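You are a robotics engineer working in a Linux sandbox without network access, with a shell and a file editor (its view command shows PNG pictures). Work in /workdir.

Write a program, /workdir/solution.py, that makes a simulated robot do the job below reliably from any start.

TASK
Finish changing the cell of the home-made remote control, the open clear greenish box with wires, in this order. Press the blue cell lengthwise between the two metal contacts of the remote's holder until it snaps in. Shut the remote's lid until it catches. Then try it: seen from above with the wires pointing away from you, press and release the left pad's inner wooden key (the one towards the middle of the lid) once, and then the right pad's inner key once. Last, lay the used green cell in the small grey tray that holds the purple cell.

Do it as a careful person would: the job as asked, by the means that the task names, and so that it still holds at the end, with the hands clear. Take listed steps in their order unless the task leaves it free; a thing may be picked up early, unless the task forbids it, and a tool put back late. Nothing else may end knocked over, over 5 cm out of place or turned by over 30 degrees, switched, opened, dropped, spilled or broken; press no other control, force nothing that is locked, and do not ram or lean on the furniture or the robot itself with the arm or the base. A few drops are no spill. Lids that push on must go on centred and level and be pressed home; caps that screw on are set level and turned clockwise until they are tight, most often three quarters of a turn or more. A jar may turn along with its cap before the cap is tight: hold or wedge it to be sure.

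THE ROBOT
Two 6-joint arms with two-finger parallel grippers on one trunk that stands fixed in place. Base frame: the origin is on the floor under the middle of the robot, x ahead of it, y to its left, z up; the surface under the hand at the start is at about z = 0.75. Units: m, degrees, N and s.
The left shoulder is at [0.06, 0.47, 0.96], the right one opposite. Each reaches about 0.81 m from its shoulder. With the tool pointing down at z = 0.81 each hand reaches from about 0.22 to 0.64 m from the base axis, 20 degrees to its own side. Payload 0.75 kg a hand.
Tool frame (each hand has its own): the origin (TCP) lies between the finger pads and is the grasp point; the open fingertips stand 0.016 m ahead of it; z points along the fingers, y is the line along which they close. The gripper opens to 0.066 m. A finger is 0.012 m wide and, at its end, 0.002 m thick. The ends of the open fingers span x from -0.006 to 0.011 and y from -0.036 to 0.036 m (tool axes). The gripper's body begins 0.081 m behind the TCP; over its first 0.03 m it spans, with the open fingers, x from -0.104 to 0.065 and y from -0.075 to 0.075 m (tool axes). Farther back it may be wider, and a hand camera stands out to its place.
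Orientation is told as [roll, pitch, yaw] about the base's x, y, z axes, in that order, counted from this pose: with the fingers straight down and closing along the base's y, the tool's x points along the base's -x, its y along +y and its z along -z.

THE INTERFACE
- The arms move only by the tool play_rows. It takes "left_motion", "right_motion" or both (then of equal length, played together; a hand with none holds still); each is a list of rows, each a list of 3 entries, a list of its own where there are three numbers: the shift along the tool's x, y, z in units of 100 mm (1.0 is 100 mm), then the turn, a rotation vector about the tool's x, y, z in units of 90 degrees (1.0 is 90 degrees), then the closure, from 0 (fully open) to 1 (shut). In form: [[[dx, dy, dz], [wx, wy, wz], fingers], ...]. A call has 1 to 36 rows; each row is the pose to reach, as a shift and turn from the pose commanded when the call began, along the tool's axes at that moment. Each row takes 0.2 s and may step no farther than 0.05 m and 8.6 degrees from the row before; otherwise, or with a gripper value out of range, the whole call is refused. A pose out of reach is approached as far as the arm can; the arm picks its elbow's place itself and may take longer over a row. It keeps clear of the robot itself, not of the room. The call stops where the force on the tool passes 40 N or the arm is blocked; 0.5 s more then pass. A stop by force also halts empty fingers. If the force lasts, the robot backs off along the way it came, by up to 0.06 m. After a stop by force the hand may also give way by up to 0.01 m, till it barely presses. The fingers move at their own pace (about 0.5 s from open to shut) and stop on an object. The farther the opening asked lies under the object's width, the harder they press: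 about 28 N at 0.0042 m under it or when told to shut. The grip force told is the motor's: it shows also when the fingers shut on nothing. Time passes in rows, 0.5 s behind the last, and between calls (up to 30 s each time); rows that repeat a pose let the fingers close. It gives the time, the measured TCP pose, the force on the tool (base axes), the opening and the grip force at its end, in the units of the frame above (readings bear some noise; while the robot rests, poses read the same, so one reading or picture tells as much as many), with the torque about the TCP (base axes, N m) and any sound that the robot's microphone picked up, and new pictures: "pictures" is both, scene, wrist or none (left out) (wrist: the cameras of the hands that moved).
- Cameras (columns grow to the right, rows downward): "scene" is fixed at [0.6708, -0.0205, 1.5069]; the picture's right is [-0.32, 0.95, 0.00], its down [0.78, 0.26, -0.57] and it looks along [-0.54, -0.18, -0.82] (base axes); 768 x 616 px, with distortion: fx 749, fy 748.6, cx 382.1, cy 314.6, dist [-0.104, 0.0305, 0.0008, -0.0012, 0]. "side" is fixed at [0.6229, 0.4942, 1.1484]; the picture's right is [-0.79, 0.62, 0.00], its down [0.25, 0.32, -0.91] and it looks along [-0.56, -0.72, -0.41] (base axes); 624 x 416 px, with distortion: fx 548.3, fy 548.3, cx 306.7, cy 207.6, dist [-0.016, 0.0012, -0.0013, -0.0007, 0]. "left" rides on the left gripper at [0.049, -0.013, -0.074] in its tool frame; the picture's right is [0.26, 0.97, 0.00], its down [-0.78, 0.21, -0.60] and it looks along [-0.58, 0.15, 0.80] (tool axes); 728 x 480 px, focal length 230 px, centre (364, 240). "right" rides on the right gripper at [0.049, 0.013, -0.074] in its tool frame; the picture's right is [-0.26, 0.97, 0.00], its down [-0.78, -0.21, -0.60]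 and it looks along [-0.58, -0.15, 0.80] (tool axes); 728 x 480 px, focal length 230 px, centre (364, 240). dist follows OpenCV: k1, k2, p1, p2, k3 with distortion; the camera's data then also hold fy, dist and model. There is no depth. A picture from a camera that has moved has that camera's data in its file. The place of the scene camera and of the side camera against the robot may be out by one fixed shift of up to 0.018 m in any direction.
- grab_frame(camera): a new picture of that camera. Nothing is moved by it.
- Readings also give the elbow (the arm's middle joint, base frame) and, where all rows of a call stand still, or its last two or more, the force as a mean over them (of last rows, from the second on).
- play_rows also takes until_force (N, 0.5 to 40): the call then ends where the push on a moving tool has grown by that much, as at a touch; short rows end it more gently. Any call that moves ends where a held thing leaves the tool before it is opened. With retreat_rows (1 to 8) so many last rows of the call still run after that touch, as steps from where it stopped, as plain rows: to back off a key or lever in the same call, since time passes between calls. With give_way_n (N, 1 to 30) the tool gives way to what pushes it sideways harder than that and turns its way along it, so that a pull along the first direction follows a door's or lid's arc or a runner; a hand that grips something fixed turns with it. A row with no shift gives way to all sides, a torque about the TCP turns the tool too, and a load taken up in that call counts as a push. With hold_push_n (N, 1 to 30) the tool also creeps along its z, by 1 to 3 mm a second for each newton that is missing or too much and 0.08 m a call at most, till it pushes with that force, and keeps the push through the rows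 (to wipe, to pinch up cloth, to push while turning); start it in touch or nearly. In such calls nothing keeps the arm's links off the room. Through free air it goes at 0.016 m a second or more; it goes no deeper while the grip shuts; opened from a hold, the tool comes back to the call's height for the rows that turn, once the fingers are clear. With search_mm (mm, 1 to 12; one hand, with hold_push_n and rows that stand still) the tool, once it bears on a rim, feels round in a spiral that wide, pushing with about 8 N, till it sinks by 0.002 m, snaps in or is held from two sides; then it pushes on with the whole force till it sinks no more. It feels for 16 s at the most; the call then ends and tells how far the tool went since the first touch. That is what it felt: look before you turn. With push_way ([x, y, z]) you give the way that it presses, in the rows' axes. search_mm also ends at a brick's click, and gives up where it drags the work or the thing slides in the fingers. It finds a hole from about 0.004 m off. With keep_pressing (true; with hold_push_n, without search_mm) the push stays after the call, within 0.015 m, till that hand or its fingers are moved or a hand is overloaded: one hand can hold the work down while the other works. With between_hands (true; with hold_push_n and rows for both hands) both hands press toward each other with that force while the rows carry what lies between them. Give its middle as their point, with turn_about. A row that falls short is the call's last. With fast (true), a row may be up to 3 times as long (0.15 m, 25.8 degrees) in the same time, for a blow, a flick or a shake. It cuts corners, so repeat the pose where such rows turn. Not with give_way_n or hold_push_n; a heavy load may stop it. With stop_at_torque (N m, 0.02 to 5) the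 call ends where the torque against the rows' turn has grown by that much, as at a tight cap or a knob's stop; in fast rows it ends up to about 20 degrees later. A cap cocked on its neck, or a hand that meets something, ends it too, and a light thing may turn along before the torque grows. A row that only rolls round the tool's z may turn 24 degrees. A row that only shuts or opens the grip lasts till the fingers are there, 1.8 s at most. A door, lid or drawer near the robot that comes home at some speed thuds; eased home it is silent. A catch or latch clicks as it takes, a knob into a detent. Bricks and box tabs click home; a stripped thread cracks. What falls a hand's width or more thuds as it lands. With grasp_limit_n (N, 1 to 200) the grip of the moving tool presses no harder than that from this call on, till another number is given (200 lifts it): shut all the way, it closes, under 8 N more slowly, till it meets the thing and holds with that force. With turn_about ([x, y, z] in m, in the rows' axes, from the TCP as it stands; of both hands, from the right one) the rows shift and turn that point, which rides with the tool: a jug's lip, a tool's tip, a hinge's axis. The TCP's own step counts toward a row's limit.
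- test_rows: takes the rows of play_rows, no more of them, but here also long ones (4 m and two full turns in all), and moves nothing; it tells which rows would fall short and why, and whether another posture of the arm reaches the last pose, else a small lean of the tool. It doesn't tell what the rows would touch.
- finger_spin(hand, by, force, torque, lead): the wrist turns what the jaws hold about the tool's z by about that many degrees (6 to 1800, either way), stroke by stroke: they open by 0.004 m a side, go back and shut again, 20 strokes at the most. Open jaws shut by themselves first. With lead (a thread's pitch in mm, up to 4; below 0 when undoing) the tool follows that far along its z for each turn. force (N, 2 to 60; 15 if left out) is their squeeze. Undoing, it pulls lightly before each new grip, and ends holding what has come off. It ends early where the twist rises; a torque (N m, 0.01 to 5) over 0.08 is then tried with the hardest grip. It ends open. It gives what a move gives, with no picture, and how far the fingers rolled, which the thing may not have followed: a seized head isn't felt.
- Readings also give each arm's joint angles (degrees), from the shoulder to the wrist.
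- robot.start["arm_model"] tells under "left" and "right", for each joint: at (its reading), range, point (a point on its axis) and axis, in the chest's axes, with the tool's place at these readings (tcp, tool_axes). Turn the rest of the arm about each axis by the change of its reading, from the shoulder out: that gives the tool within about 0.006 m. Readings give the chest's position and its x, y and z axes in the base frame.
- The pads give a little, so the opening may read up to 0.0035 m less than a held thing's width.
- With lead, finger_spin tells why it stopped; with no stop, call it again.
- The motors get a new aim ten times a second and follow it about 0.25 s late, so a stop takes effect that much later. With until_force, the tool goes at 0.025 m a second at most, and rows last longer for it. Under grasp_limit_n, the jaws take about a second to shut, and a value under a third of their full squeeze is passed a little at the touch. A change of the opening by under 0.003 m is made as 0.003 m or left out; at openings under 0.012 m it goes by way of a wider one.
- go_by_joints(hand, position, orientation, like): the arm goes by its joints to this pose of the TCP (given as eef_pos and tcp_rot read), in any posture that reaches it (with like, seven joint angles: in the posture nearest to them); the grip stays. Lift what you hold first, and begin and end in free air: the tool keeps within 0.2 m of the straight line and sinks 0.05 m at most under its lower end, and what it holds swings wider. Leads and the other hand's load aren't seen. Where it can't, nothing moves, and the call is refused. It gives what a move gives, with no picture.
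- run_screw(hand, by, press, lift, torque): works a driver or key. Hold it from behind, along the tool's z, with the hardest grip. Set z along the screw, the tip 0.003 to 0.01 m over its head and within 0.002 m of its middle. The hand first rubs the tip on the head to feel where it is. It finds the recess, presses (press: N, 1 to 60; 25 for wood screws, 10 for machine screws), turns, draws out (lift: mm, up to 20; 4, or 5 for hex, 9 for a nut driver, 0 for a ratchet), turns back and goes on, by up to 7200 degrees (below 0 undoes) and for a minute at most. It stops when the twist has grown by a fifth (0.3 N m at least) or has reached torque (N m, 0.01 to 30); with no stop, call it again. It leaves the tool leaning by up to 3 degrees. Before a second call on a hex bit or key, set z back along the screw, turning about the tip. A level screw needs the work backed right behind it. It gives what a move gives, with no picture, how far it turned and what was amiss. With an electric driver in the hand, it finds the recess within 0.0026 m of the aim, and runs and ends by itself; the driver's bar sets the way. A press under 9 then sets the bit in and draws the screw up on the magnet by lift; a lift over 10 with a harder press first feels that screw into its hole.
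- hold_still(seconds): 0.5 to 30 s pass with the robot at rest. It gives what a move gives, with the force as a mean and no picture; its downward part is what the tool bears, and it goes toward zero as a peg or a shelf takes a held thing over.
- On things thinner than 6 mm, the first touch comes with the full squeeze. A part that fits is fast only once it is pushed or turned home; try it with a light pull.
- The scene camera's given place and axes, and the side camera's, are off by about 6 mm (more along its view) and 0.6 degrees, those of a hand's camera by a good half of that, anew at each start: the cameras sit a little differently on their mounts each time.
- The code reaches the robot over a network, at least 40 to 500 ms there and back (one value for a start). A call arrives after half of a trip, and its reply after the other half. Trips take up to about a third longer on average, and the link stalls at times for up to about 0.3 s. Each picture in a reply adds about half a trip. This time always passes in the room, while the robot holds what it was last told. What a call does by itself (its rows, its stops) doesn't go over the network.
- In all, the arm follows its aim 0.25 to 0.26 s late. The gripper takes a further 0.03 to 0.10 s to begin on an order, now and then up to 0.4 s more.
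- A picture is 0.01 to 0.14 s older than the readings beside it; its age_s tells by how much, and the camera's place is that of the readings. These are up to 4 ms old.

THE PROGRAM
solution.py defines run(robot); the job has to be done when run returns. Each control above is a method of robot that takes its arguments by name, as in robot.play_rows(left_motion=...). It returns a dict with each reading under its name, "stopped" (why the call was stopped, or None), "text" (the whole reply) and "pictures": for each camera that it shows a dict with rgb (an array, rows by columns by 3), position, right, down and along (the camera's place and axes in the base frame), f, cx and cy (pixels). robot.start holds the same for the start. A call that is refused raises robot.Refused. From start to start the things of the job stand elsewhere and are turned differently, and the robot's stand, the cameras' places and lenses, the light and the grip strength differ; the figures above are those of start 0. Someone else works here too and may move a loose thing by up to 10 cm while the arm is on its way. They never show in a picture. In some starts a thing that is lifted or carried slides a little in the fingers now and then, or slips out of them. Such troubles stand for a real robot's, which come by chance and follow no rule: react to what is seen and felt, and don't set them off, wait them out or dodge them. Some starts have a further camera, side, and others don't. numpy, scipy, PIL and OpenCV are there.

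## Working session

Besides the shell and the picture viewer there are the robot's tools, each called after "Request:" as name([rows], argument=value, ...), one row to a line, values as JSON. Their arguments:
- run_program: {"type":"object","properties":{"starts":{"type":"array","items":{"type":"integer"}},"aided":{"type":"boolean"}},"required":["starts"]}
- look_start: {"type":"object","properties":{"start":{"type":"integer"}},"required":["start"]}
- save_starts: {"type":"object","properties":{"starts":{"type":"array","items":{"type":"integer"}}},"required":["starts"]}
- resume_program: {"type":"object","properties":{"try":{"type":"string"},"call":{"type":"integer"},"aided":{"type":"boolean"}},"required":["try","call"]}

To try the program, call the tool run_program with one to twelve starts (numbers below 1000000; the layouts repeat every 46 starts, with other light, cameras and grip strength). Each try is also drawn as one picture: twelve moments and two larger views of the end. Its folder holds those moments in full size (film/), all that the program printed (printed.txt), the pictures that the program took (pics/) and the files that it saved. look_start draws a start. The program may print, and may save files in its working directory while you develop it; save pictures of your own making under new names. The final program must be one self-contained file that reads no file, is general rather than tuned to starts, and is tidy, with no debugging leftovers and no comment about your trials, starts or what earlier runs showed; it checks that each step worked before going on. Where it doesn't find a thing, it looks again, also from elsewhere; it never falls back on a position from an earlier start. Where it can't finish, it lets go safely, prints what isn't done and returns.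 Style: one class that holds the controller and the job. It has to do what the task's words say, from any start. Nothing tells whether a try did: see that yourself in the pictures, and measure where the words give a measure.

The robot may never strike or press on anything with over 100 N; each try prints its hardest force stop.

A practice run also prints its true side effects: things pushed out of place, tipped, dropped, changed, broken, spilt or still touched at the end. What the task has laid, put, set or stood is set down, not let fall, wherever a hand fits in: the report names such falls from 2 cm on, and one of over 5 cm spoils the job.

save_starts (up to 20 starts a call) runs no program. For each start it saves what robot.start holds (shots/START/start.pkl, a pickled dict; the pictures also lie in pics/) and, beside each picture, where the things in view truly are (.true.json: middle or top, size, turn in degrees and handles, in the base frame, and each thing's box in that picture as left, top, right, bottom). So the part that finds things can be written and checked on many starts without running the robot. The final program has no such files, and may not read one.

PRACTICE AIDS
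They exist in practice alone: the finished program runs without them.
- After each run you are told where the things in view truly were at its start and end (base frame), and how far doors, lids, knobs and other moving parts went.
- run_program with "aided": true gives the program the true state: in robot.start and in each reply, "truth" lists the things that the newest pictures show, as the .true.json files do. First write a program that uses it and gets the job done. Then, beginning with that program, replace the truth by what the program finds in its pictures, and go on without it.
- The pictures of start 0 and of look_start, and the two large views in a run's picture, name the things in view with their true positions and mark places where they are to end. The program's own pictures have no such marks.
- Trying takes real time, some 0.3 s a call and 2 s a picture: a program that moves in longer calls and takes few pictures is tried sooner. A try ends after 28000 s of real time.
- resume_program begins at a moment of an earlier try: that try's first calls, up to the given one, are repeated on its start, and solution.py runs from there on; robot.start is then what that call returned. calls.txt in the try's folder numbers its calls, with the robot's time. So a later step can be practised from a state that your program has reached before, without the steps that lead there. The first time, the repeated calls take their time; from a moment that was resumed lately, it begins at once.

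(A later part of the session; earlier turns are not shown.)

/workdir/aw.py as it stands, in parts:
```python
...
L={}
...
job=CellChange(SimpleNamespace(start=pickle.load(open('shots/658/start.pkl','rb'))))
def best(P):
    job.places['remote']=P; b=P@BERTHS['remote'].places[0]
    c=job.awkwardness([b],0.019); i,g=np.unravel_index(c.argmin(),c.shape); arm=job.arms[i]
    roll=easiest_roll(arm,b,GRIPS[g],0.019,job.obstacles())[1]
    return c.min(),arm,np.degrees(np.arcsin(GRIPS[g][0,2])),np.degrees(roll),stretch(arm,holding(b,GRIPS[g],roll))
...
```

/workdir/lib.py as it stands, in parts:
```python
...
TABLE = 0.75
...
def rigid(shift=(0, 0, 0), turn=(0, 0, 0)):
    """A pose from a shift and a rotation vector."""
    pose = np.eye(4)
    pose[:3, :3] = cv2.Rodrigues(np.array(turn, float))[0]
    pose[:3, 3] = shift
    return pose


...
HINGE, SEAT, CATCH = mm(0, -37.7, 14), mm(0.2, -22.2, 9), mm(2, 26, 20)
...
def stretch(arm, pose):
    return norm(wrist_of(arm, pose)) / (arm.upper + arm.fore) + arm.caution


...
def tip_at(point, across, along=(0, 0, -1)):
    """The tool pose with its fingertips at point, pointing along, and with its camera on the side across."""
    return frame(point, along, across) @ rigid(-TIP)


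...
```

```bash
cd /workdir && cat src/50_plan.py src/40_arm.py aw.py x1.py build.sh
```

```text
# ---------------------------------------------------------------- room for the hand, and ways to hold a cell

def lattice(xs, ys, zs):
    return np.stack(np.meshgrid(xs, ys, zs), -1).reshape(-1, 3) / 1000


OPEN_GAP, PICK_GAP, LOOSE_GAP, PRESS_GAP, LEAST_CHANGE = 0.066, 0.023, 0.0159, 0.006, 0.0033
HOVER, CARRY_HEIGHT, GRIP_DEPTH = 0.105, 0.038, 0.0042
IN_SIGHT = mm(30, 0, 58)  # a point of the tool's frame that its camera sees well
GRIPPER = [ConvexHull(corners).equations for corners in (
    *(mm(*hull) for hull in FINGER_HULLS), box_corners(-104, 65, -15, 64, -140, -81), box_corners(25, 75, -15, 27, -95, -55))]
BODY = np.vstack([box_corners(-104, 65, -75, 75, -111, -81), box_corners(25, 75, -37, 37, -95, -55)])
CARRIED = ConvexHull(box_corners(-30, 40, -15, 1, 4, 20)).equations
PLATFORM = lattice([200], np.arange(-400, 401, 12), [800, 830])
BOX_POINTS = np.vstack([lattice(np.linspace(-49, 48, 14), [-3, 9, 21, 33], [15]), lattice([-49, 48], [-37, -29, -21, -12], [14])])
LID_POINTS = np.vstack([lattice(np.linspace(-49, 48, 14), np.linspace(-30, 33, 9), [14, 20]),
                        *(lattice(key[:2], key[2:], [26]) for key in KEYS)])
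GRIPS = [rigid((offset, 0, 0), (0, pitch, 0)) @ tip_at((0, 0, -GRIP_DEPTH), (side, 0, 0))
         for side in (1, -1) for offset in mm(0, -10, 10) for pitch in np.radians(range(-28, 29, 4))]
ROLLS = np.radians(range(-30, 31, 5))


def clearance(pose, gap, obstacles, hulls=GRIPPER):
    """About the least distance between the hand and the points."""
    points = (obstacles - pose[:3, 3]) @ pose[:3, :3]
    points[:, 1] = np.abs(points[:, 1]) - gap / 2
    return min((points @ hull[:, :3].T + hull[:, 3]).max(1).min() for hull in hulls)


def overreach(arm, pose):
    return (max(0, stretch(arm, pose) - 0.95) / 0.014) ** 2


def strain(arm, pose):
    """Nothing for a pose well within the arm's range, and about one where it nears the end of its length or roll."""
    return overreach(arm, pose) + (max(0, abs(joints_of(arm, pose)[5]) - 2.5) / 0.15) ** 2


def holding(place, grip, roll):
    """The tool's pose for a grip on a cell at place, with the hand rolled about the cell."""
    return place @ rigid(turn=(roll, 0, 0)) @ grip


def easiest_roll(arm, place, grip, gap, obstacles):
    """How awkward a grip on a cell at place is at its best, and the roll for that."""
    best = (np.inf, 0.0)
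    for roll in sorted(ROLLS, key=abs):
        pose = holding(place, grip, roll)
        cost = (roll / 0.3) ** 2 + (grip[0, 2] / 0.4) ** 2 + (carry(grip, TIP)[0] / 0.012) ** 2
        cost += strain(arm, pose) if cost < best[0] else 0
        cost += (max(0, 0.009 - clearance(pose, gap, obstacles)) / 0.005) ** 2 if cost < best[0] else 0
        best = min(best, (cost, roll))
    return best


def fingertips(pose, gap):
    return carry(pose, np.vstack([finger_points(FINGER_HULLS[0][:4], gap, side) for side in (1, -1)]))


def lowest_tip(pose, gap):
    """The lowest corner of the fingertips, or the middle of several that are about as low."""
    corners = fingertips(pose, gap)
    weights = np.exp((corners[:, 2].min() - corners[:, 2]) / 0.001)
    return weights @ corners / weights.sum()


def braced(key, brace, side, height, lean):
    """The tool's pose in the remote with one finger on the lid at key + brace and the other that high over the lid at key.

    The hand leans about the line through both fingertips.
    """
    line = unit((0, 0, height) - brace)
    pose = rigid(turn=lean * line) @ frame((0, 0, 0), line[2] * line - (0, 0, 1), np.cross(brace, (0, 0, side)))
    return rigid(key + 1.04 * brace - lowest_tip(pose, norm(brace))) @ pose


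def rocking(arm, place, key, brace, side):
    """Braced poses that lower the free finger onto the key. The hand leans away from the shoulder as far as its reach
    needs, and more at first, so that the shoulder never has to rise."""
    outward = np.sign(np.cross(place[:3, :3] @ brace, arm.shoulder - place[:3, 3])[2])
    poses, lean, shoulder = [], 0.21, np.inf
    for height in np.linspace(0.0015, 0.0085, 7):
        for lean in np.arange(lean, 0.85, 0.004):
            pose = braced(key, brace, side, height, outward * lean)
            if stretch(arm, place @ pose) < PRESS_STRETCH and joints_of(arm, place @ pose)[1] < shoulder - 0.001:
                break
        poses, shoulder = [pose] + poses, joints_of(arm, place @ pose)[1]
    return poses


def easiest_rocking(arm, place, key):
    """The fingers' gap and the poses in the remote that press a key with little lean and well clear of the other keys."""
    tops = [lattice(np.linspace(*top[:2], 6), np.linspace(*top[2:], 6), [26]) for top in KEYS]
    others = np.vstack(sorted(tops, key=lambda top: norm(top.mean(0) - key))[1:])

    def cost(option):
        gap, poses = option
        first, last = place @ poses[0], place @ poses[-1]
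        near = max(0, 0.006 - min(clearance(pose, gap, others) for pose in poses[:5]))
        low = max(0, TABLE + 0.04 - carry(first, BODY)[:, 2].min())
        turn = abs(joints_of(arm, first)[5] - joints_of(arm, arm.at)[5])
        awkward = (norm(first[:2, 2]) / 0.4) ** 2 + strain(arm, first) + strain(arm, last) + 0.05 * turn
        return awkward + (near / 0.003) ** 2 + (low / 0.015) ** 2

    braces = np.array(BRACES) * (-np.sign(key[0]), 1, 1)
    return min(((norm(brace), rocking(arm, place, key, brace, side)) for brace in braces for side in (1, -1)), key=cost)


def over_rails(hand, gap):
    """How far a hand (remote's frame) may still sink before its fingers meet the holder's rails."""
    return fingertips(hand, gap)[:, 2].min() - TIP_FLOOR


def detours(start, end, centre):
    """Ways from start to end, all as complex numbers, that keep at a distance from centre."""
    start, end = start - centre, end - centre
    turn = np.angle(end / start)
    for sweep in (turn, turn - np.sign(turn) * 2 * np.pi):
        for radius in (0.1, 0.13):
            first, last = (np.arccos(min(1, radius / abs(point))) for point in (start, end))
            angles = np.arange(max(first, 0.45), abs(sweep) - last, 0.45)
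            arc = np.minimum(radius, abs(start) * (1 + 0.6 * angles)) * np.exp(1j * (np.angle(start) + np.sign(sweep) * angles))
            yield centre + np.r_[start, arc, end]


def route(arm, goal, gap, obstacles, lid):
    """Goals that lead to goal clear of the obstacles: straight, round the point lid or, last of all, over it."""
    straight = way_between(arm, arm.at, goal, 0.003)
    ways = [[]] + [[rigid((0, 0, lift)) @ straight[int(share * len(straight))] for share in (0.1, 0.9)] for lift in (0.04, 0.09)]
    for spots in detours(*(complex(*point[:2]) for point in (arm.at[:3, 3], goal[:3, 3], lid))):
        lengths = np.cumsum(np.abs(np.diff(spots)))
        poses = [straight[int(length / (lengths[-1] + 1e-6) * len(straight))] for length in lengths[:-1]]
        ways.append([rigid((spot.real - pose[0, 3], spot.imag - pose[1, 3], 0)) @ pose for spot, pose in zip(spots[1:], poses)])

    def cost(goals):
        poses = np.array(way_through(arm, arm.at, goals, 0.012))
        room = np.array([clearance(pose, gap, obstacles, GRIPPER + [CARRIED] * bool(arm.held)) for pose in poses])
        climb = poses[:, 2, 3].max() - max(arm.at[2, 3], goal[2, 3])
        tight = (np.maximum(0, 0.022 - room) / 0.01) ** 2 + (np.maximum(0, 0.004 - room) / 0.002) ** 2
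        lean = norm(poses[:, :2, 2], axis=1).max()
        return tight.sum() + 0.06 * len(poses) + (lean / 0.35) ** 4 + climb * (400 if arm.held else 40)

    return min(([leaned(arm, pose) for pose in way] + [goal] for way in ways), key=cost)


# ---------------------------------------------------------------- arms

HANDS = ('left', 'right')
DOWN = np.diag([-1.0, 1.0, -1.0])
WRIST_TO_TOOL = np.array([[0, 0, 1.0], [0, 1, 0], [-1, 0, 0]])
FULL_STRETCH, MOST_STRETCH, PRESS_STRETCH, EASY_STRETCH = 0.983, 0.971, 0.961, 0.948
STRETCH_STEP, MOST_ROLL = 0.0022, 2.95
STIFFNESS = np.array([250.0, 246.0, 700.0, 115.0, 115.0, 115.0])
# How far friction keeps each joint behind its command, as the joint's angle grows and as it falls.
LAG = np.radians([[-0.15, 0.4, 0.1, -0.2, -0.25, -0.2], [0.15, 2.5, 0.8, 0.2, 0.15, 0.2]])
SHOULDER, INWARD = np.eye(6)[1], np.array([0, -0.5, 1, 0, -0.5, 0])


def tool_pose(position, angles):
    pose = rigid(position)
    pose[:3, :3] = Rotation.from_euler('xyz', angles, degrees=True).as_matrix() @ DOWN
    return pose


def wrist_of(arm, pose):
    return pose[:3, 3] - arm.hand * pose[:3, 2] - arm.shoulder


def stretch(arm, pose):
    return norm(wrist_of(arm, pose)) / (arm.upper + arm.fore) + arm.caution


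def joints_of(arm, pose):
    """Waist, shoulder, elbow and the three wrist angles for a tool pose."""
    x, y, z = wrist_of(arm, pose)
    bend = np.arccos(np.clip((x * x + y * y + z * z - arm.upper ** 2 - arm.fore ** 2) / (2 * arm.upper * arm.fore), -1, 1))
    waist = np.arctan2(y, x)
    pitch = np.arctan2(-z, np.hypot(x, y)) - np.arctan2(arm.fore * np.sin(bend), arm.upper + arm.fore * np.cos(bend))
    w = (rigid(turn=(0, 0, waist)) @ rigid(turn=(0, pitch + bend, 0)))[:3, :3].T @ pose[:3, :3] @ WRIST_TO_TOOL.T
    return np.array([waist, pitch, bend, np.arctan2(w[1, 0], -w[2, 0]), np.arccos(w[0, 0]), np.arctan2(w[0, 1], w[0, 2])])


def pose_of(arm, q):
    pose = rigid(arm.shoulder, (0, 0, q[0])) @ rigid(turn=(0, q[1], 0)) @ rigid((arm.upper, 0, 0), (0, q[2], 0))
    pose = pose @ rigid((arm.fore, 0, 0), (q[3], 0, 0)) @ rigid(turn=(0, q[4], 0)) @ rigid((arm.hand, 0, 0), (q[5], 0, 0))
    pose[:3, :3] = pose[:3, :3] @ WRIST_TO_TOOL
    return pose


def give_of(arm, q, force):
    """How far the joints must be commanded past q for the fingertips to push with this force."""
    tip = carry(pose_of(arm, q), TIP)
    jacobian = np.array([carry(pose_of(arm, q + 1e-5 * step), TIP) - tip for step in np.eye(6)]) / 1e-5
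    return jacobian @ force / STIFFNESS


def leaned(arm, pose, most=MOST_STRETCH, least=0.0, about=TIP):
    """The pose, leaned about a point of the tool till the arm's stretch lies between least and most."""
    about = carry(pose, about)
    for _ in range(14):
        excess = stretch(arm, pose) - np.clip(stretch(arm, pose), least, most)
        if abs(excess) < 1e-6:
            break
        pose = turned(pose, np.clip(3 * excess, -0.08, 0.08) * unit(np.cross(pose[:3, 2], wrist_of(arm, pose))), about)
    return pose


def reachable(arm, pose, most=EASY_STRETCH, about=TIP):
    """The pose, leaned and rolled back as far as the arm needs."""
    pose = leaned(arm, pose, most, about=about)
    roll = joints_of(arm, pose)[5]
    allowed = roll if abs(roll) < MOST_ROLL else np.copysign(MOST_ROLL, joints_of(arm, arm.at)[5])
    return pose @ rigid(turn=(0, 0, allowed - roll))


def tip_at(point, across, along=(0, 0, -1)):
    """The tool pose with its fingertips at point, pointing along, and with its camera on the side across."""
    return frame(point, along, across) @ rigid(-TIP)


def way_between(arm, start, goal, pace):
    """Poses along the straight way, with the wrist's roll kept inside its range."""
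    roll = joints_of(arm, start)[5], joints_of(arm, goal)[5]
    count = int(max(norm(goal[:3, 3] - start[:3, 3]) / pace, abs(roll[1] - roll[0]) / 0.11,
                    norm(rotvec(inv(start) @ goal)) / 0.11)) + 1
    most = max(MOST_STRETCH, stretch(arm, start), stretch(arm, goal)) + 1e-6
    poses = []
    for share in np.arange(1, count + 1) / count:
        between = start + share * (goal - start)
        pose = leaned(arm, frame(between[:3, 3], between[:3, 2], (-1, 0, 0)), most)
        poses.append(pose @ rigid(turn=(0, 0, roll[0] + share * (roll[1] - roll[0]) - joints_of(arm, pose)[5])))
    return poses


def way_through(arm, start, goals, pace):
    poses = [start]
    for goal in goals:
        poses += way_between(arm, poses[-1], goal, pace)
    return poses[1:]


def joint_way(arm, start, end, pace):
    """Poses on the way from one set of joint angles to another."""
    count = int(max(norm(pose_of(arm, end)[:3, 3] - pose_of(arm, start)[:3, 3]) / pace, np.abs(end - start).max() / 0.1)) + 1
    return [pose_of(arm, start + share * (end - start)) for share in np.arange(1, count + 1) / count]


def fine_way(arm, start, goal, span, pace, slack=0.002):
    """A short way that ends with the shoulder going down and the elbow opening, since the hand lands surely only then.

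    For that the tool leans a little, if the stretch is near span already. A rise of the shoulder up to slack is left out.
    """
    onward = min(stretch(arm, start) + STRETCH_STEP, FULL_STRETCH)
    span = onward if abs(span - onward) < 0.012 else span
    start, end = joints_of(arm, start), joints_of(arm, leaned(arm, goal, span, span))
    if end[1] > start[1] - slack:
        return joint_way(arm, start, np.where(SHOULDER, np.maximum(start, end), end), pace)
    above = end - 0.014 * SHOULDER + 0.012 * INWARD
    return joint_way(arm, start, above, pace) + joint_way(arm, above, end, pace / 2)


def lag_of(arm):
    """How far the joints trail their command; what exceeds the elbow's friction is only noise in the command's reach."""
    lag = joints_of(arm, arm.at) - joints_of(arm, arm.aim)
    return lag + (np.clip(lag[2], *arm.lag[:, 2]) - lag[2]) * INWARD


def aims_for(arm, poses):
    """Joint commands that take the tool through the poses, each joint led by the lag that it shows in its direction.

    Also gives how far each joint has gone since it last turned back.
    """
    q, lag = joints_of(arm, arm.at), lag_of(arm)
    travel, aims = np.zeros(6), []
    for pose in poses:
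        step = joints_of(arm, pose) - q
        wanted = np.where(np.abs(step) > 6e-4, np.where(step > 0, *arm.lag), lag)
        if abs(wanted[1] - lag[1]) > 0.015:
            aims.append(q - wanted)
        travel = np.where(travel * step > 0, travel + step, step)
        q, lag = q + step, wanted
        aims.append(q - lag)
    return aims, travel


import glob,json,pickle,re
from lib import *
np.set_printoptions(precision=1,suppress=True,linewidth=200)
L={}
for k in range(40):
    for f in glob.glob(f'shots/{k}/pics/*.true.json'):
        J=json.load(open(f)); J=J if isinstance(J,list) else J.get('things',J)
        for t in J:
            if t['name']=='remote control': L[k]=(*t['centre'][:2],t['yaw'])
L.update({40:(.508,.126,-102),41:(.4,-.012,175),42:(.387,-.102,15),43:(.356,-.015,59),44:(.387,-.03,138),45:(.52,.083,-174)})
job=CellChange(SimpleNamespace(start=pickle.load(open('shots/658/start.pkl','rb'))))
def best(P):
    job.places['remote']=P; b=P@BERTHS['remote'].places[0]
    c=job.awkwardness([b],0.019); i,g=np.unravel_index(c.argmin(),c.shape); arm=job.arms[i]
    roll=easiest_roll(arm,b,GRIPS[g],0.019,job.obstacles())[1]
    return c.min(),arm,np.degrees(np.arcsin(GRIPS[g][0,2])),np.degrees(roll),stretch(arm,holding(b,GRIPS[g],roll))
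if __name__=='__main__':
  R=[]
  for k,(x,y,yaw) in sorted(L.items()):
    P=rigid((x,y,TABLE),(0,0,np.radians(yaw))); c,arm,p,r,s=best(P)
    if c<0.4: continue
    way=unit((arm.shoulder-carry(P,SEAT))*(1,1,0))
    o=f'{k:2d} ({x:.3f},{y:.3f},{yaw:4.0f}) {arm.name:5s} way{100*P[:3,:3].T@way} cost {c:.1f} p{p:.0f} r{r:.0f} s{s:.3f}'
    for d in (0.04,):
        c2,a2,p2,r2,s2=best(rigid(d*way)@P); o+=f' | {c2:.1f} p{p2:.0f} r{r2:.0f} s{s2:.3f}'
    R.append((c,o))
  print(job.arms[0].shoulder); print('\n'.join(o for c,o in sorted(R)))
_sc=Dbg.shift_cell
def shift_cell(self,arm,grip,slide,height,turn):
    c=_sc(self,arm,grip,slide,height,turn); T=self.true_of('remote'); tr=carry(inv(T),self.truth['blue']['centre'])*1e3 if T is not None and 'blue' in self.truth else np.zeros(3)
    self.say('   HELD%+.1f'%(slide*1e3),'%.1f,%.1f,%.1f'%tuple((c[:3,3]-(0,SEAT[1],0))*1e3),'%.0fd'%(c[2,0]*57.3),'tip%.0f'%(1e3*fingertips(inv(self.places['remote'])@arm.at,arm.opening)[:,2].min()),'T%.1f,%.0f'%(tr[0],tr[2])); return c
Dbg.shift_cell=shift_cell
_lo=leads_over
def leads_over(*a):
    r=_lo(*a)
    if len(r): J.say('   LEADS',len(r),r.min(0)[:2]*1e3,r.max(0)[:2]*1e3)
    return r
_cf=Dbg.comes_free
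def comes_free(self,arm):
    p=self.places['remote']; r=_cf(self,arm); self.say('   FREE',r,'%.1f'%(1e3*(carry(inv(p)@self.places['remote'],SEAT)[2]-SEAT[2]))); return r
Dbg.comes_free=comes_free
#!/bin/bash
cd /workdir; cat src/*.py > lib.py; if [ -n "$1" ]; then cat lib.py "$@" > solution.py; else cp lib.py solution.py; fi; python -m py_compile solution.py
```

```bash
cd /workdir && python aw.py; cat src/38_models.py | head -100; cat dbg.py
```

```text
[0.1 0.5 1. ]
37 (0.412,0.004, -36) right way[  -1.1 -100.     0. ] cost 0.4 p0 r0 s0.939 | 0.4 p0 r-5 s0.903
20 (0.496,0.079, 180) left  way[ 76.3 -64.6   0. ] cost 0.4 p0 r0 s0.937 | 0.4 p0 r-5 s0.903
39 (0.473,-0.072, 134) right way[  0.1 100.    0. ] cost 0.4 p0 r-5 s0.954 | 0.4 p0 r-5 s0.888
32 (0.435,-0.034,-126) right way[99.9 -4.3  0. ] cost 0.5 p-4 r-5 s0.933 | 0.4 p0 r-5 s0.891
 2 (0.515,0.109, 143) left  way[100.    1.3   0. ] cost 0.5 p-4 r-5 s0.943 | 0.4 p0 r-5 s0.901
45 (0.520,0.083,-174) left  way[ 71.2 -70.2   0. ] cost 0.5 p-4 r0 s0.944 | 0.4 p0 r-5 s0.928
 3 (0.568,0.149,   6) left  way[-76.7  64.2   0. ] cost 0.6 p4 r-10 s0.952 | 0.4 p0 r-5 s0.937
23 (0.521,0.067,-168) left  way[ 61.7 -78.7   0. ] cost 0.7 p-8 r0 s0.948 | 0.4 p0 r-5 s0.945
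34 (0.453,-0.006, -19) right way[-37.6 -92.7   0. ] cost 0.7 p0 r5 s0.939 | 0.4 p0 r-5 s0.936
33 (0.502,0.052,-139) left  way[ 10.1 -99.5   0. ] cost 0.7 p0 r5 s0.939 | 0.4 p0 r-5 s0.933
27 (0.519,0.062, -80) left  way[-80.2 -59.7   0. ] cost 0.7 p8 r0 s0.947 | 0.4 p0 r-5 s0.938
31 (0.465,-0.027, 110) right way[-44.8  89.4   0. ] cost 0.7 p8 r-10 s0.945 | 0.4 p0 r-5 s0.927
21 (0.509,0.022, 173) left  way[ 80.6 -59.3   0. ] cost 1.3 p-16 r0 s0.943 | 0.4 p0 r0 s0.952
 7 (0.512,0.024, 102) left  way[81.9 57.4  0. ] cost 1.3 p-16 r-10 s0.950 | 0.6 p-8 r-5 s0.939
15 (0.501,0.025,   6) left  way[-60.9  79.3   0. ] cost 1.4 p16 r-10 s0.955 | 0.5 p0 r-10 s0.945
 9 (0.496,0.001,  97) left  way[79.3 60.9  0. ] cost 1.6 p-20 r-10 s0.944 | 0.6 p-8 r-5 s0.950
 1 (0.603,0.100, -55) left  way[-94.6 -32.4   0. ] cost 1.9 p24 r0 s0.947 | 0.9 p12 r0 s0.946
25 (0.565,0.044, -57) left  way[-96.6 -25.8   0. ] cost 1.9 p24 r0 s0.952 | 0.9 p12 r0 s0.953
29 (0.570,0.032, -38) left  way[-99.7   7.9   0. ] cost 2.2 p28 r-5 s0.955 | 1.2 p16 r-5 s0.957
 6 (0.567,0.044,  -4) left  way[-79.3  61.    0. ] cost 2.5 p28 r-10 s0.950 | 1.0 p12 r-10 s0.950
16 (0.555,0.030,-169) left  way[ 62.3 -78.2   0. ] cost 3.0 p-20 r5 s0.957 | 0.9 p-4 r5 s0.955
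28 (0.599,0.108,-125) left  way[   2. -100.    0.] cost 5.7 p8 r15 s0.949 | 0.7 p0 r5 s0.939
KEY, LID_EDGE, LID_HAZE, BLUE = (210, 176, 124), (160, 162, 140), (94, 94, 72), (35, 96, 190)
KEYS = ((-24, -13.4, -4.2, 14), (17.4, 27, -2.1, 15), (-40.7, -23.3, 13.8, 24.7), (26.8, 43.7, 15.4, 25.2),
        (-40.8, -23.9, -12.8, -2.7), (26.1, 42.1, -12.2, -2.8), (-52.1, -41.5, -1, 14.4), (43.1, 52.6, -2.6, 14.4))
LID_PARTS = parts_of([(*key, 24, 24.6, KEY, None) for key in KEYS], [
    (0.7, LID_EDGE, rim_of(-49.2, 47.3, -37.1, 32.9, 19.3)), (0.6, LID_EDGE, rim_of(-45.9, 47.3, -33.7, 29.8, 19.9)),
    *[(0.7, LID_EDGE, [(x, -35, 20), (x, 31.5, 20)]) for x in (-16.2, -13.4, 16.3)]])
CELL_PARTS = parts_of([], [(11.6, BLUE, [(-23.9, -22.3, 10.4), (22.7, -22.3, 10.4)])])

TRAY_RIM, TRAY_WALL, TRAY_FLOOR = (153, 163, 166), (76, 81, 85), (116, 125, 126)
PURPLE, PRINT, PURPLE_AT = (140, 92, 195), (199, 181, 220), mm(0, 24.5, 11.2)
TRAYS = [model_of(  # the purple cell may lie anywhere along its slot
    box_corners(-46, 46, -41, 41, 0, 14),
    parts_of([(-41.7, 41.7, -37.8, 37.8, 0, 2.6, TRAY_WALL, None), (-38, 38, -26.8, 26.8, 0, 2.9, TRAY_FLOOR, None)],
             [*[(2.7, TRAY_RIM, [(-37.2, y, 7.7), (37.2, y, 7.7)]) for y in (-11.3, 11.3)],
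              (12.8, PURPLE, [(x - 22.8, 24.5, 11.2), (x + 21.7, 24.5, 11.2)])]),
    parts_of([], [(2.5, TRAY_RIM, rim_of(-40.5, 40.5, -35.6, 35.6, 13, 9.3)),
                  *[(1.9, PRINT, [(x - 14.6, y, 15.5), (x + 15.4, y, 15.5)]) for y in (22.7, 28)]])) for x in (0, -10, 10)]
TRAY_SLIDES = mm(0, -12, 12, -24, 24)  # its long ridges also match a little way along, so it is fitted from several places

HINGE, SEAT, CATCH = mm(0, -37.7, 14), mm(0.2, -22.2, 9), mm(2, 26, 20)
INNER_KEYS = {'left': mm(-18.2, 5, 20), 'right': mm(21.7, 6.5, 20)}
# Shifts from the left pad's inner key to bare places on the lid; they are mirrored for the right pad.
BRACES = [mm(x, y, 0) for x, y in ((-9, -28), (1, -29), (11, -25), (19, -17), (22, -7), (21, 1), (20, 10), (16, 18), (11, 21))]
LID_OPEN, LID_AJAR, LID_STAGES = np.radians(121), 1.0, np.radians([0, 20, 45, 95])
LID_DEPTH, LID_THICKNESS, LID_SHADOW = mm(70.7, 6, 98)
TIP_FLOOR, LAID_HEIGHT, GUIDED_HEIGHT, DIP = 0.0118, 0.0152, 0.0205, np.radians(13)

# The ridges that no lead may cross; the point that a lead bends round; how far inside its crossings it is pinched, as a
# share of their spread; the fingers' height and widest gap for that; and the places to leave it, one for each try.
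CLEARINGS = {
    'remote': SimpleNamespace(
        ridges=[mm((x, y, 14), (to_x, to_y, 14)) for x, y, to_x, to_y in (
            (-48.7, -34, -48.7, 30), (-46, 32, -8, 32), (10, 32, 45, 32), (47.3, 30, 47.3, -34))],
        source=mm(0, -15, 14), inward=0.3, least_spread=0.015, height=0.0142, gap=0.062,
        asides=mm((60, 95, 14), (75, 80, 14), (45, 110, 14))),
    'tray': SimpleNamespace(
        ridges=[mm((-21, y, 8), (21, y, 8)) for y in (-11.3, 11.3)],
        source=mm(0, 0, 8), inward=0, least_spread=0, height=0.01, gap=0.025,
        asides=mm((80, 0, 8), (90, -20, 8), (90, 20, 8)))}

# Where a cell is brought: its places, the heights above them at which the hand looks again, how far it keeps from the
# lid while it is high, how near it has to come, how low the fingers may go, and how far they open.
BERTHS = {
    'remote': SimpleNamespace(
        places=[rigid(SEAT + mm(0, 0, 12))], lifts=mm(22, 12, 5, 0), lead=mm(0, 20, 0),
        tolerance=mm(2, 1.6, 1.4), floor=0.012, gap=0.019),
    'tray': SimpleNamespace(
        places=[rigid(mm(0, -0.5, 12), (0, 0, yaw)) for yaw in (0, np.pi)], lifts=mm(28, 14, 0), lead=0,
        tolerance=mm(5, 2.5, 3), floor=0, gap=0.019)}


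def on_holder(cell):
    """Whether a cell (remote's frame) lies so that it can be pressed home."""
    return abs(cell[0, 0]) > 0.94 and all(np.abs(cell[:3, 3] - SEAT) < mm(5, 4, 13))


def is_seated(cell):
    return on_holder(cell) and abs(cell[2, 0]) < 0.08 and cell[2, 3] < SEAT[2] + 0.0013


def leads_over(view, place, ridges):
    """Points where a lead lies across these pale ridges of a thing; it shows as a dark or coloured gap in them."""
    lines = [np.linspace(a, b, int(norm(b - a) / 0.0005)) for a, b in ridges]
    strips = np.vstack([line[:, None] + np.outer(mm(-0.8, -0.4, 0, 0.4, 0.8), np.cross((0, 0, 1), unit(line[-1] - line[0])))
                        for line in lines])
    pixels = project(view, carry(inv(view.pose) @ place, strips))
    seen = sample(view.free, pixels).min(1) > 0.99
    rgb = np.stack([sample(view.rgb[..., k], pixels) for k in range(3)], -1)[seen]
    rgb /= np.median(rgb.max(1), axis=0)
    pale = uniform_filter1d((rgb.min(2) - np.ptp(rgb, axis=2)).max(1), 5)
    return np.vstack(lines)[seen][pale < 0.55 * np.median(pale)]


def lid_pose(angle):
    """Takes points of the shut lid to where they are when it is open by angle."""
    return turned(np.eye(4), (angle, 0, 0), HINGE)


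def lid_point(angle, radius, out):
    """A point between the two pads, so far from the hinge and so far out from the lid's underside."""
    return carry(lid_pose(angle), HINGE + (CATCH[0], radius, out))


def remote_model(lid):
    """The remote with its lid open by this angle; once that is nearly shut, the cell is in its holder."""
    hull, layers = box_corners(-51, 49.5, -40, 35, 0, 14), [BOX_PARTS]
    if lid < LID_AJAR:
        hull = np.vstack([hull, carry(lid_pose(lid), box_corners(-53, 53, -6, 28, 26, 27))])
        layers = [(*BOX_PARTS[:2], 0.6 * BOX_PARTS[2] + 0.4 * np.array(LID_HAZE)), CELL_PARTS]
    return model_of(hull, *layers, (carry(lid_pose(lid), LID_PARTS[0]), *LID_PARTS[1:]))




import pickle,sys,time,traceback,os
np.set_printoptions(precision=1,suppress=True,linewidth=200)
class Dbg(CellChange):
    def __init__(self,robot):
        self.pics=[]; self.calls=[]; self.truth={}; self.f=open('log.txt','w'); self.stack=[]; self.t=0; self.t0=time.time(); self.moving='blue'
        super().__init__(robot); self.note(robot.start)
    @property
    def tag(self): return self.stack[-1] if self.stack else ''
    def say(self,*a): print(*a,file=self.f,flush=True)
    def note(self,reply):
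        for t in reply.get('truth') or []:
            n=t['name']
            if n=='lithium cell':
                c=np.array(t['centre']); known={k:norm(c-self.truth[k]['centre']) for k in ('blue','green','purple') if k in self.truth}
                n=next((k for k,d in known.items() if d<0.003),None)
                if n is None and 'purple' not in self.truth and t['tilt']>5 and c[1]>0.03 and abs(t['yaw']+89)<3 and c[2]<0.765: n='purple'
                if n is None: n='blue' if ('blue' not in self.truth and t['yaw']==-90) else 'green' if 'green' not in self.truth else self.moving
            if 'centre' in t: self.truth[n]=t
    def read(self,reply):
        super().read(reply); self.t=reply['t']
        self.calls.append(dict(tag=self.tag,t=reply['t'],arms={a.name:(a.at,getattr(a,'aim',None),a.opening) for a in self.arms},r={k:v for k,v in reply.items() if k not in('pictures','truth','arm_model')}))
        extra=[k for k in reply if not k.startswith(('left_','right_','chest','arm_model')) and k not in('t','stopped','text','pictures','truth') and 'joints allow' not in k and 'stops so far' not in k]
        if reply.get('stopped') or extra: self.say('  !!',reply['t'],reply.get('stopped'),{k:reply[k] for k in extra})
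        return reply
    def grab(self,camera):
        reply=self.robot.grab_frame(camera=camera); self.note(reply); v=view_of(reply['pictures'][camera])
        if reply.get('heard'): self.say('  !! heard at grab',reply['heard'])
        v.cam=camera; v.tag=self.tag; v.truth=dict(self.truth); v.n=len(self.pics); v.found={}; v.lid=self.lid; v.loaded=self.loaded; v.known={k:p for k,p in self.places.items() if k not in self.missing}; v.t=self.t
        for a in self.arms:
            if a.name==camera: v.mount=a.mount; v.opening=a.opening; v.held=a.held and dict(vars(a.held))
        self.pics.append(v)
        if len(self.pics)>3: self.pack(len(self.pics)-4)
        return v
    def pack(self,n):
        v=self.pics[n]
        if v.rgb.ndim==3: self.pics[n]=SimpleNamespace(**{**vars(v),'rgb':cv2.imencode('.png',v.rgb.astype(np.uint8))[1],'free':cv2.imencode('.png',v.free.astype(np.uint8))[1]})
    def follow(self,arm,goals,*a,**k):
        super().follow(arm,goals,*a,**k); g=goals[-1]; e=(arm.at[:3,3]-g[:3,3])*1e3
        if norm(e)>3 or VERBOSE or self.tag in('insert',): self.say('     move',arm.name,self.t,len(goals),'err',e,'str %.3f'%stretch(arm,g),'lean %.0f'%np.degrees(np.arccos(-g[2,2])))
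    def true_of(self,name):
        t=self.truth.get({'remote':'remote control','tray':'cell tray'}.get(name,name))
        if t is None: return None
        return rigid(t['centre'] if name in HUES else [*t['centre'][:2],t['foot_top_z'][0]],[0,0,np.radians(t['yaw'])])
    def find(self,view,name):
        known=None if name in self.missing else self.places[name]; t0=time.time(); del SCORES[:]; ok=super().find(view,name); o=f'   {view.n} {view.cam} {name} {SCORES[:1]+SCORES[1:][-1:]} {time.time()-t0:.1f}s'
        if not ok: self.say(o,'NOT FOUND'); return ok
        P=view.found[name]=self.places[name]; T=self.true_of(name)
        if known is not None: o+=f' d{(P[:3,3]-known[:3,3])*1e3}'
        else: o+=f' at{P[:3,3]*1e3}'
        if T is not None and (known is None or norm(P[:3,3]-T[:3,3])>.025): o+=f' vs true{(P[:3,3]-T[:3,3])*1e3}'
        if hasattr(view,'tool'):
            o+=f' tip{carry(inv(P)@view.tool,TIP)*1e3}'
            h=next(a.held for a in self.arms if a.name==view.cam)
            if h and name not in HUES:
                C=inv(P)@view.tool@h.cell; o+=f' cell{C[:3,3]*1e3} {C[1:3,0]*57.3}'
                if T is not None and h.colour in self.truth: o+=f" true{carry(inv(T),self.truth[h.colour]['centre'])*1e3}"
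        if name=='remote' and T is not None and 'remote control lid' in self.truth: o+=f" lid {self.truth['remote control lid']['now']:.0f} rc {np.round(T[:2,3]*1e3).astype(int)} {self.truth['remote control']['yaw']:.0f}"
        self.say(o); return ok
    def check_grip(self,arm,view):
        self.moving=arm.held.colour; del SCORES[:]; super().check_grip(arm,view); c=view.inhand=arm.held.cell
        if VERBOSE or len(SCORES)>1 or self.tag=='pick': self.say('     held',view.n,SCORES,arm.opening,(c[:3,3]-TIP)*1e3,'%.1f'%(c[2,0]*57.3),'taken',(arm.held.taken[:3,3]-TIP)*1e3,'%.1f'%(arm.held.taken[2,0]*57.3))
    def cell_in(self,arm,colour,name):
        C=super().cell_in(arm,colour,name); T=self.true_of(name)
        self.say('   cell_in',C[:3,3]*1e3,C[:3,0]*57.3,*(('true',carry(inv(T),self.truth[colour]['centre'])*1e3,self.truth[colour]['tilt']) if T is not None and colour in self.truth else ())); return C
    def measure_cell(self,arm):
        C=super().measure_cell(arm); self.say('   measured',SCORES[-1],C[:3,3]*1e3,C[:3,0]*57.3); return C
    def push(self,arm,contact,force,shove=0):
        h=super().push(arm,contact,force,shove); self.say('   push',force,repr(h),shove,'lean %.0f'%np.degrees(np.arccos(-contact[2,2]))); return h
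    def rock(self,arm,poses,force):
        e=len(self.heard); n=len(self.calls); super().rock(arm,poses,force); c=[(c['r'].get('heard') or '').count('click') for c in self.calls[n:]]
        r=self.calls[n]; self.say('   TAP',c,'lean %.0f'%np.degrees(np.arccos(-poses[0][2,2])),'F%.0f'%norm(r['r'][arm.name+'_force']),'gap%.0f'%(arm.opening*1e3))
    def pick(self,colour,costs):
        i,k=np.unravel_index(costs.argmin(),costs.shape); g=GRIPS[k]; self.moving=colour
        c,r=easiest_roll(self.arms[i],self.places[colour],g,PICK_GAP,self.obstacles())
        self.say('   plan',HANDS[i],'total %.1f here %.1f'%(costs.min(),c),'side',np.sign(g[0,0]),'off %.0f pitch %.0f roll %.0f'%(carry(g,TIP)[0]*1e3,g[0,2]*57.3,r*57.3))
        return super().pick(colour,costs)
    def attempt(self,step):
        def logged():
            try: return step()
            except Exception as e:
                self.say('SETBACK',self.t,repr(e))
                if not isinstance(e,RuntimeError): self.say(traceback.format_exc())
                raise
        return super().attempt(logged)
    def save(self):
        for n in range(len(self.pics)): self.pack(n)
        pickle.dump(dict(pics=self.pics,calls=self.calls,arms=self.arms),open('log.pkl','wb'))
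VERBOSE=False
SCORES=[]
def _spy(f):
    def g(*a,**k):
        r=f(*a,**k); SCORES.append(round(float(r[1]),2)); return r
    return g
align,search,fit_cell=_spy(align),_spy(search),_spy(fit_cell)
def _wrap(name):
    inner=getattr(Dbg,name)
    def method(self,*a,**k):
        self.stack.append(name); self.say(' '*(len(self.stack)-1)+name,*[x if isinstance(x,(str,int,float)) else x.name for x in a if isinstance(x,(str,int,float,SimpleNamespace))],'t=%.0f/%.0f'%(self.t,time.time()-self.t0))
        try: return inner(self,*a,**k)
        finally: self.stack.pop()
    setattr(Dbg,name,method)
for _n in 'pull_lead uncover_cell calibrate survey inspect find_plus_end pick lower insert let_go leave_in_remote set_down press_cell raise_lid swing_lid press_lid try_key recover'.split(): _wrap(_n)
_gl=groove_lead
def groove_lead(view,cell):
    r=_gl(view,cell); J.say('     groove',view.n,'axis',cell[:2,0],'%.2f'%r); return r
def run(robot):
    global J
    J=Dbg(robot)
    try: main(J) if 'main' in globals() else J.run()
    finally: J.say('END',J.t,round(time.time()-J.t0),len(J.pics)); J.save()
```

```bash
cd /workdir && cat > aw2.py <<'E'
from aw import *
R=[]
for k,(x,y,yaw) in sorted(L.items()):
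    P=rigid((x,y,TABLE),(0,0,np.radians(yaw))); c,arm,p,r,s=best(P)
    s0=min(stretch(a,P@tip_at(SEAT,(1,0,0))) for a in job.arms)
    R.append((s0,f'{k:2d} upright {s0:.3f} cost {c:.1f} p{p:.0f} r{r:.0f}'))
print('\n'.join(o for c,o in sorted(R)[-18:]))
E
python aw2.py; grep -n "BOX_PARTS" -A14 src/37_models.py | head -60
```

```text
33 upright 0.969 cost 0.7 p0 r5
22 upright 0.969 cost 0.4 p0 r-5
45 upright 0.972 cost 0.5 p-4 r0
39 upright 0.984 cost 0.4 p0 r-5
27 upright 0.985 cost 0.7 p8 r0
23 upright 0.987 cost 0.7 p-8 r0
 3 upright 1.009 cost 0.6 p4 r-10
31 upright 1.020 cost 0.7 p8 r-10
21 upright 1.031 cost 1.3 p-16 r0
28 upright 1.035 cost 5.7 p8 r15
15 upright 1.058 cost 1.4 p16 r-10
 1 upright 1.065 cost 1.9 p24 r0
16 upright 1.069 cost 3.0 p-20 r5
25 upright 1.073 cost 1.9 p24 r0
 7 upright 1.075 cost 1.3 p-16 r-10
 9 upright 1.083 cost 1.6 p-20 r-10
29 upright 1.104 cost 2.2 p28 r-5
 6 upright 1.109 cost 2.5 p28 r-10
10:BOX_PARTS = parts_of([
11-    (-50.1, 48.4, -37.5, 33.3, 0, 0.6, WALL, None), (-47.6, 46.2, -35.4, 31, 0, 1, FLOOR, None),
12-    (-49.2, -47.8, -36.7, 32.7, 2, 14, RIM_SHADE, WALL), (46, 47.6, -36.6, 32.6, 2, 14, RIM_SHADE, WALL),
13-    (-49.1, 47.5, -36.7, -35.5, 2, 14, RIM_SHADE, WALL), (-49, 47.5, 31.4, 33.4, 2, 14, RIM_SHADE, WALL),
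14-    (-41.1, -28.7, -10.6, -4.8, 2, 11.6, SWITCH, SWITCH_SIDE), (-21.4, -15.7, -3.9, 8.5, 2, 10.9, SWITCH, SWITCH_SIDE),
15-    (-47.3, -41.5, 3, 15.5, 2, 12, SWITCH, SWITCH_SIDE), (-35.9, -23.2, 15.6, 21.9, 2, 11.8, SWITCH, SWITCH_SIDE),
16-    (25.4, 38.1, -10, -4.6, 2, 11.5, SWITCH, SWITCH_SIDE), (19.3, 25.4, 2.7, 15.3, 2, 11.8, SWITCH, SWITCH_SIDE),
17-    (40.2, 46, -2.7, 9.8, 2, 11.3, SWITCH, SWITCH_SIDE), (31.3, 44.3, 17.1, 23.1, 2, 10.3, SWITCH, SWITCH_SIDE),
18-    (-30.6, 31.4, -14.5, -12.3, 2, 10, WOOD, WOOD_SIDE), (-30.5, 31.3, -32, -29.7, 2, 10.3, WOOD, WOOD_SIDE),
19-    (-32.4, -32, -28.7, -13.3, 2, 10.4, WOOD, WOOD_SIDE), (-31.4, -25.5, -29.9, -15.1, 2, 12, FOIL, FOIL_SIDE),
20-    (25.8, 32.1, -28.9, -13.8, 2, 11.8, FOIL, FOIL_SIDE), (-29.1, -14.8, -38.7, -37.1, 0, 13.5, KNUCKLE, None),
21-    (-9.9, -5.8, -39.7, -37.2, 0, 13.2, KNUCKLE, None), (1.1, 5.3, -39.7, -37.1, 0, 13.2, KNUCKLE, None),
22-    (13.1, 27.2, -38.7, -37.1, 0, 13.5, KNUCKLE, None), (-40.6, -30.3, 4.3, 13.5, 0, 4, DARK, None),
23-    (30.6, 39.6, 2.1, 14.9, 0, 5.4, DARK, None), (-2.3, 7.2, 33.4, 36.3, 0, 11.3, KNUCKLE, None),
24-    (33, 35.7, -8.9, -5.6, 0, 13.5, PLUNGER, None), (41.9, 45.2, 4.7, 7.2, 0, 12.6, PLUNGER, None),
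```

Request:
look_start(start=669)

```text
t: 0.0
left_eef_pos: [0.3296, 0.1307, 1.0603]
left_tcp_rot: [0.5, 0.4, 0.0]
left_force: [-0.8, -0.1, 0.1]
left_torque: [0.06, 0.01, 0.02]
left_opening: 0.066
left_grip_force: 0.1
left_joint angles: [51.5, 15.3, 0.0, 69.6, 0.0, 95.7, 51.5]
left_elbow: [0.1449, 0.363, 1.234]
right_eef_pos: [0.3261, -0.1386, 1.0506]
right_tcp_rot: [-0.5, 0.4, 0.0]
right_force: [-0.2, -0.5, -0.4]
right_torque: [0.03, -0.06, 0.0]
right_opening: 0.066
right_grip_force: 0.0
right_joint angles: [51.2, 13.5, 0.0, 74.2, 0.0, 93.1, 51.1]
right_elbow: [0.1399, -0.3702, 1.2381]
chest position: [0.0, 0.0, 0.9599]
chest axes: [[1.0, -0.0002, 0.0], [0.0002, 1.0, 0.0], [0.0, 0.0, 1.0]]
pictures: runs/087_start669/pics/000_scene.png, runs/087_start669/pics/000_right.png, runs/087_start669/pics/000_left.png, runs/087_start669/pics/000_side.png
```

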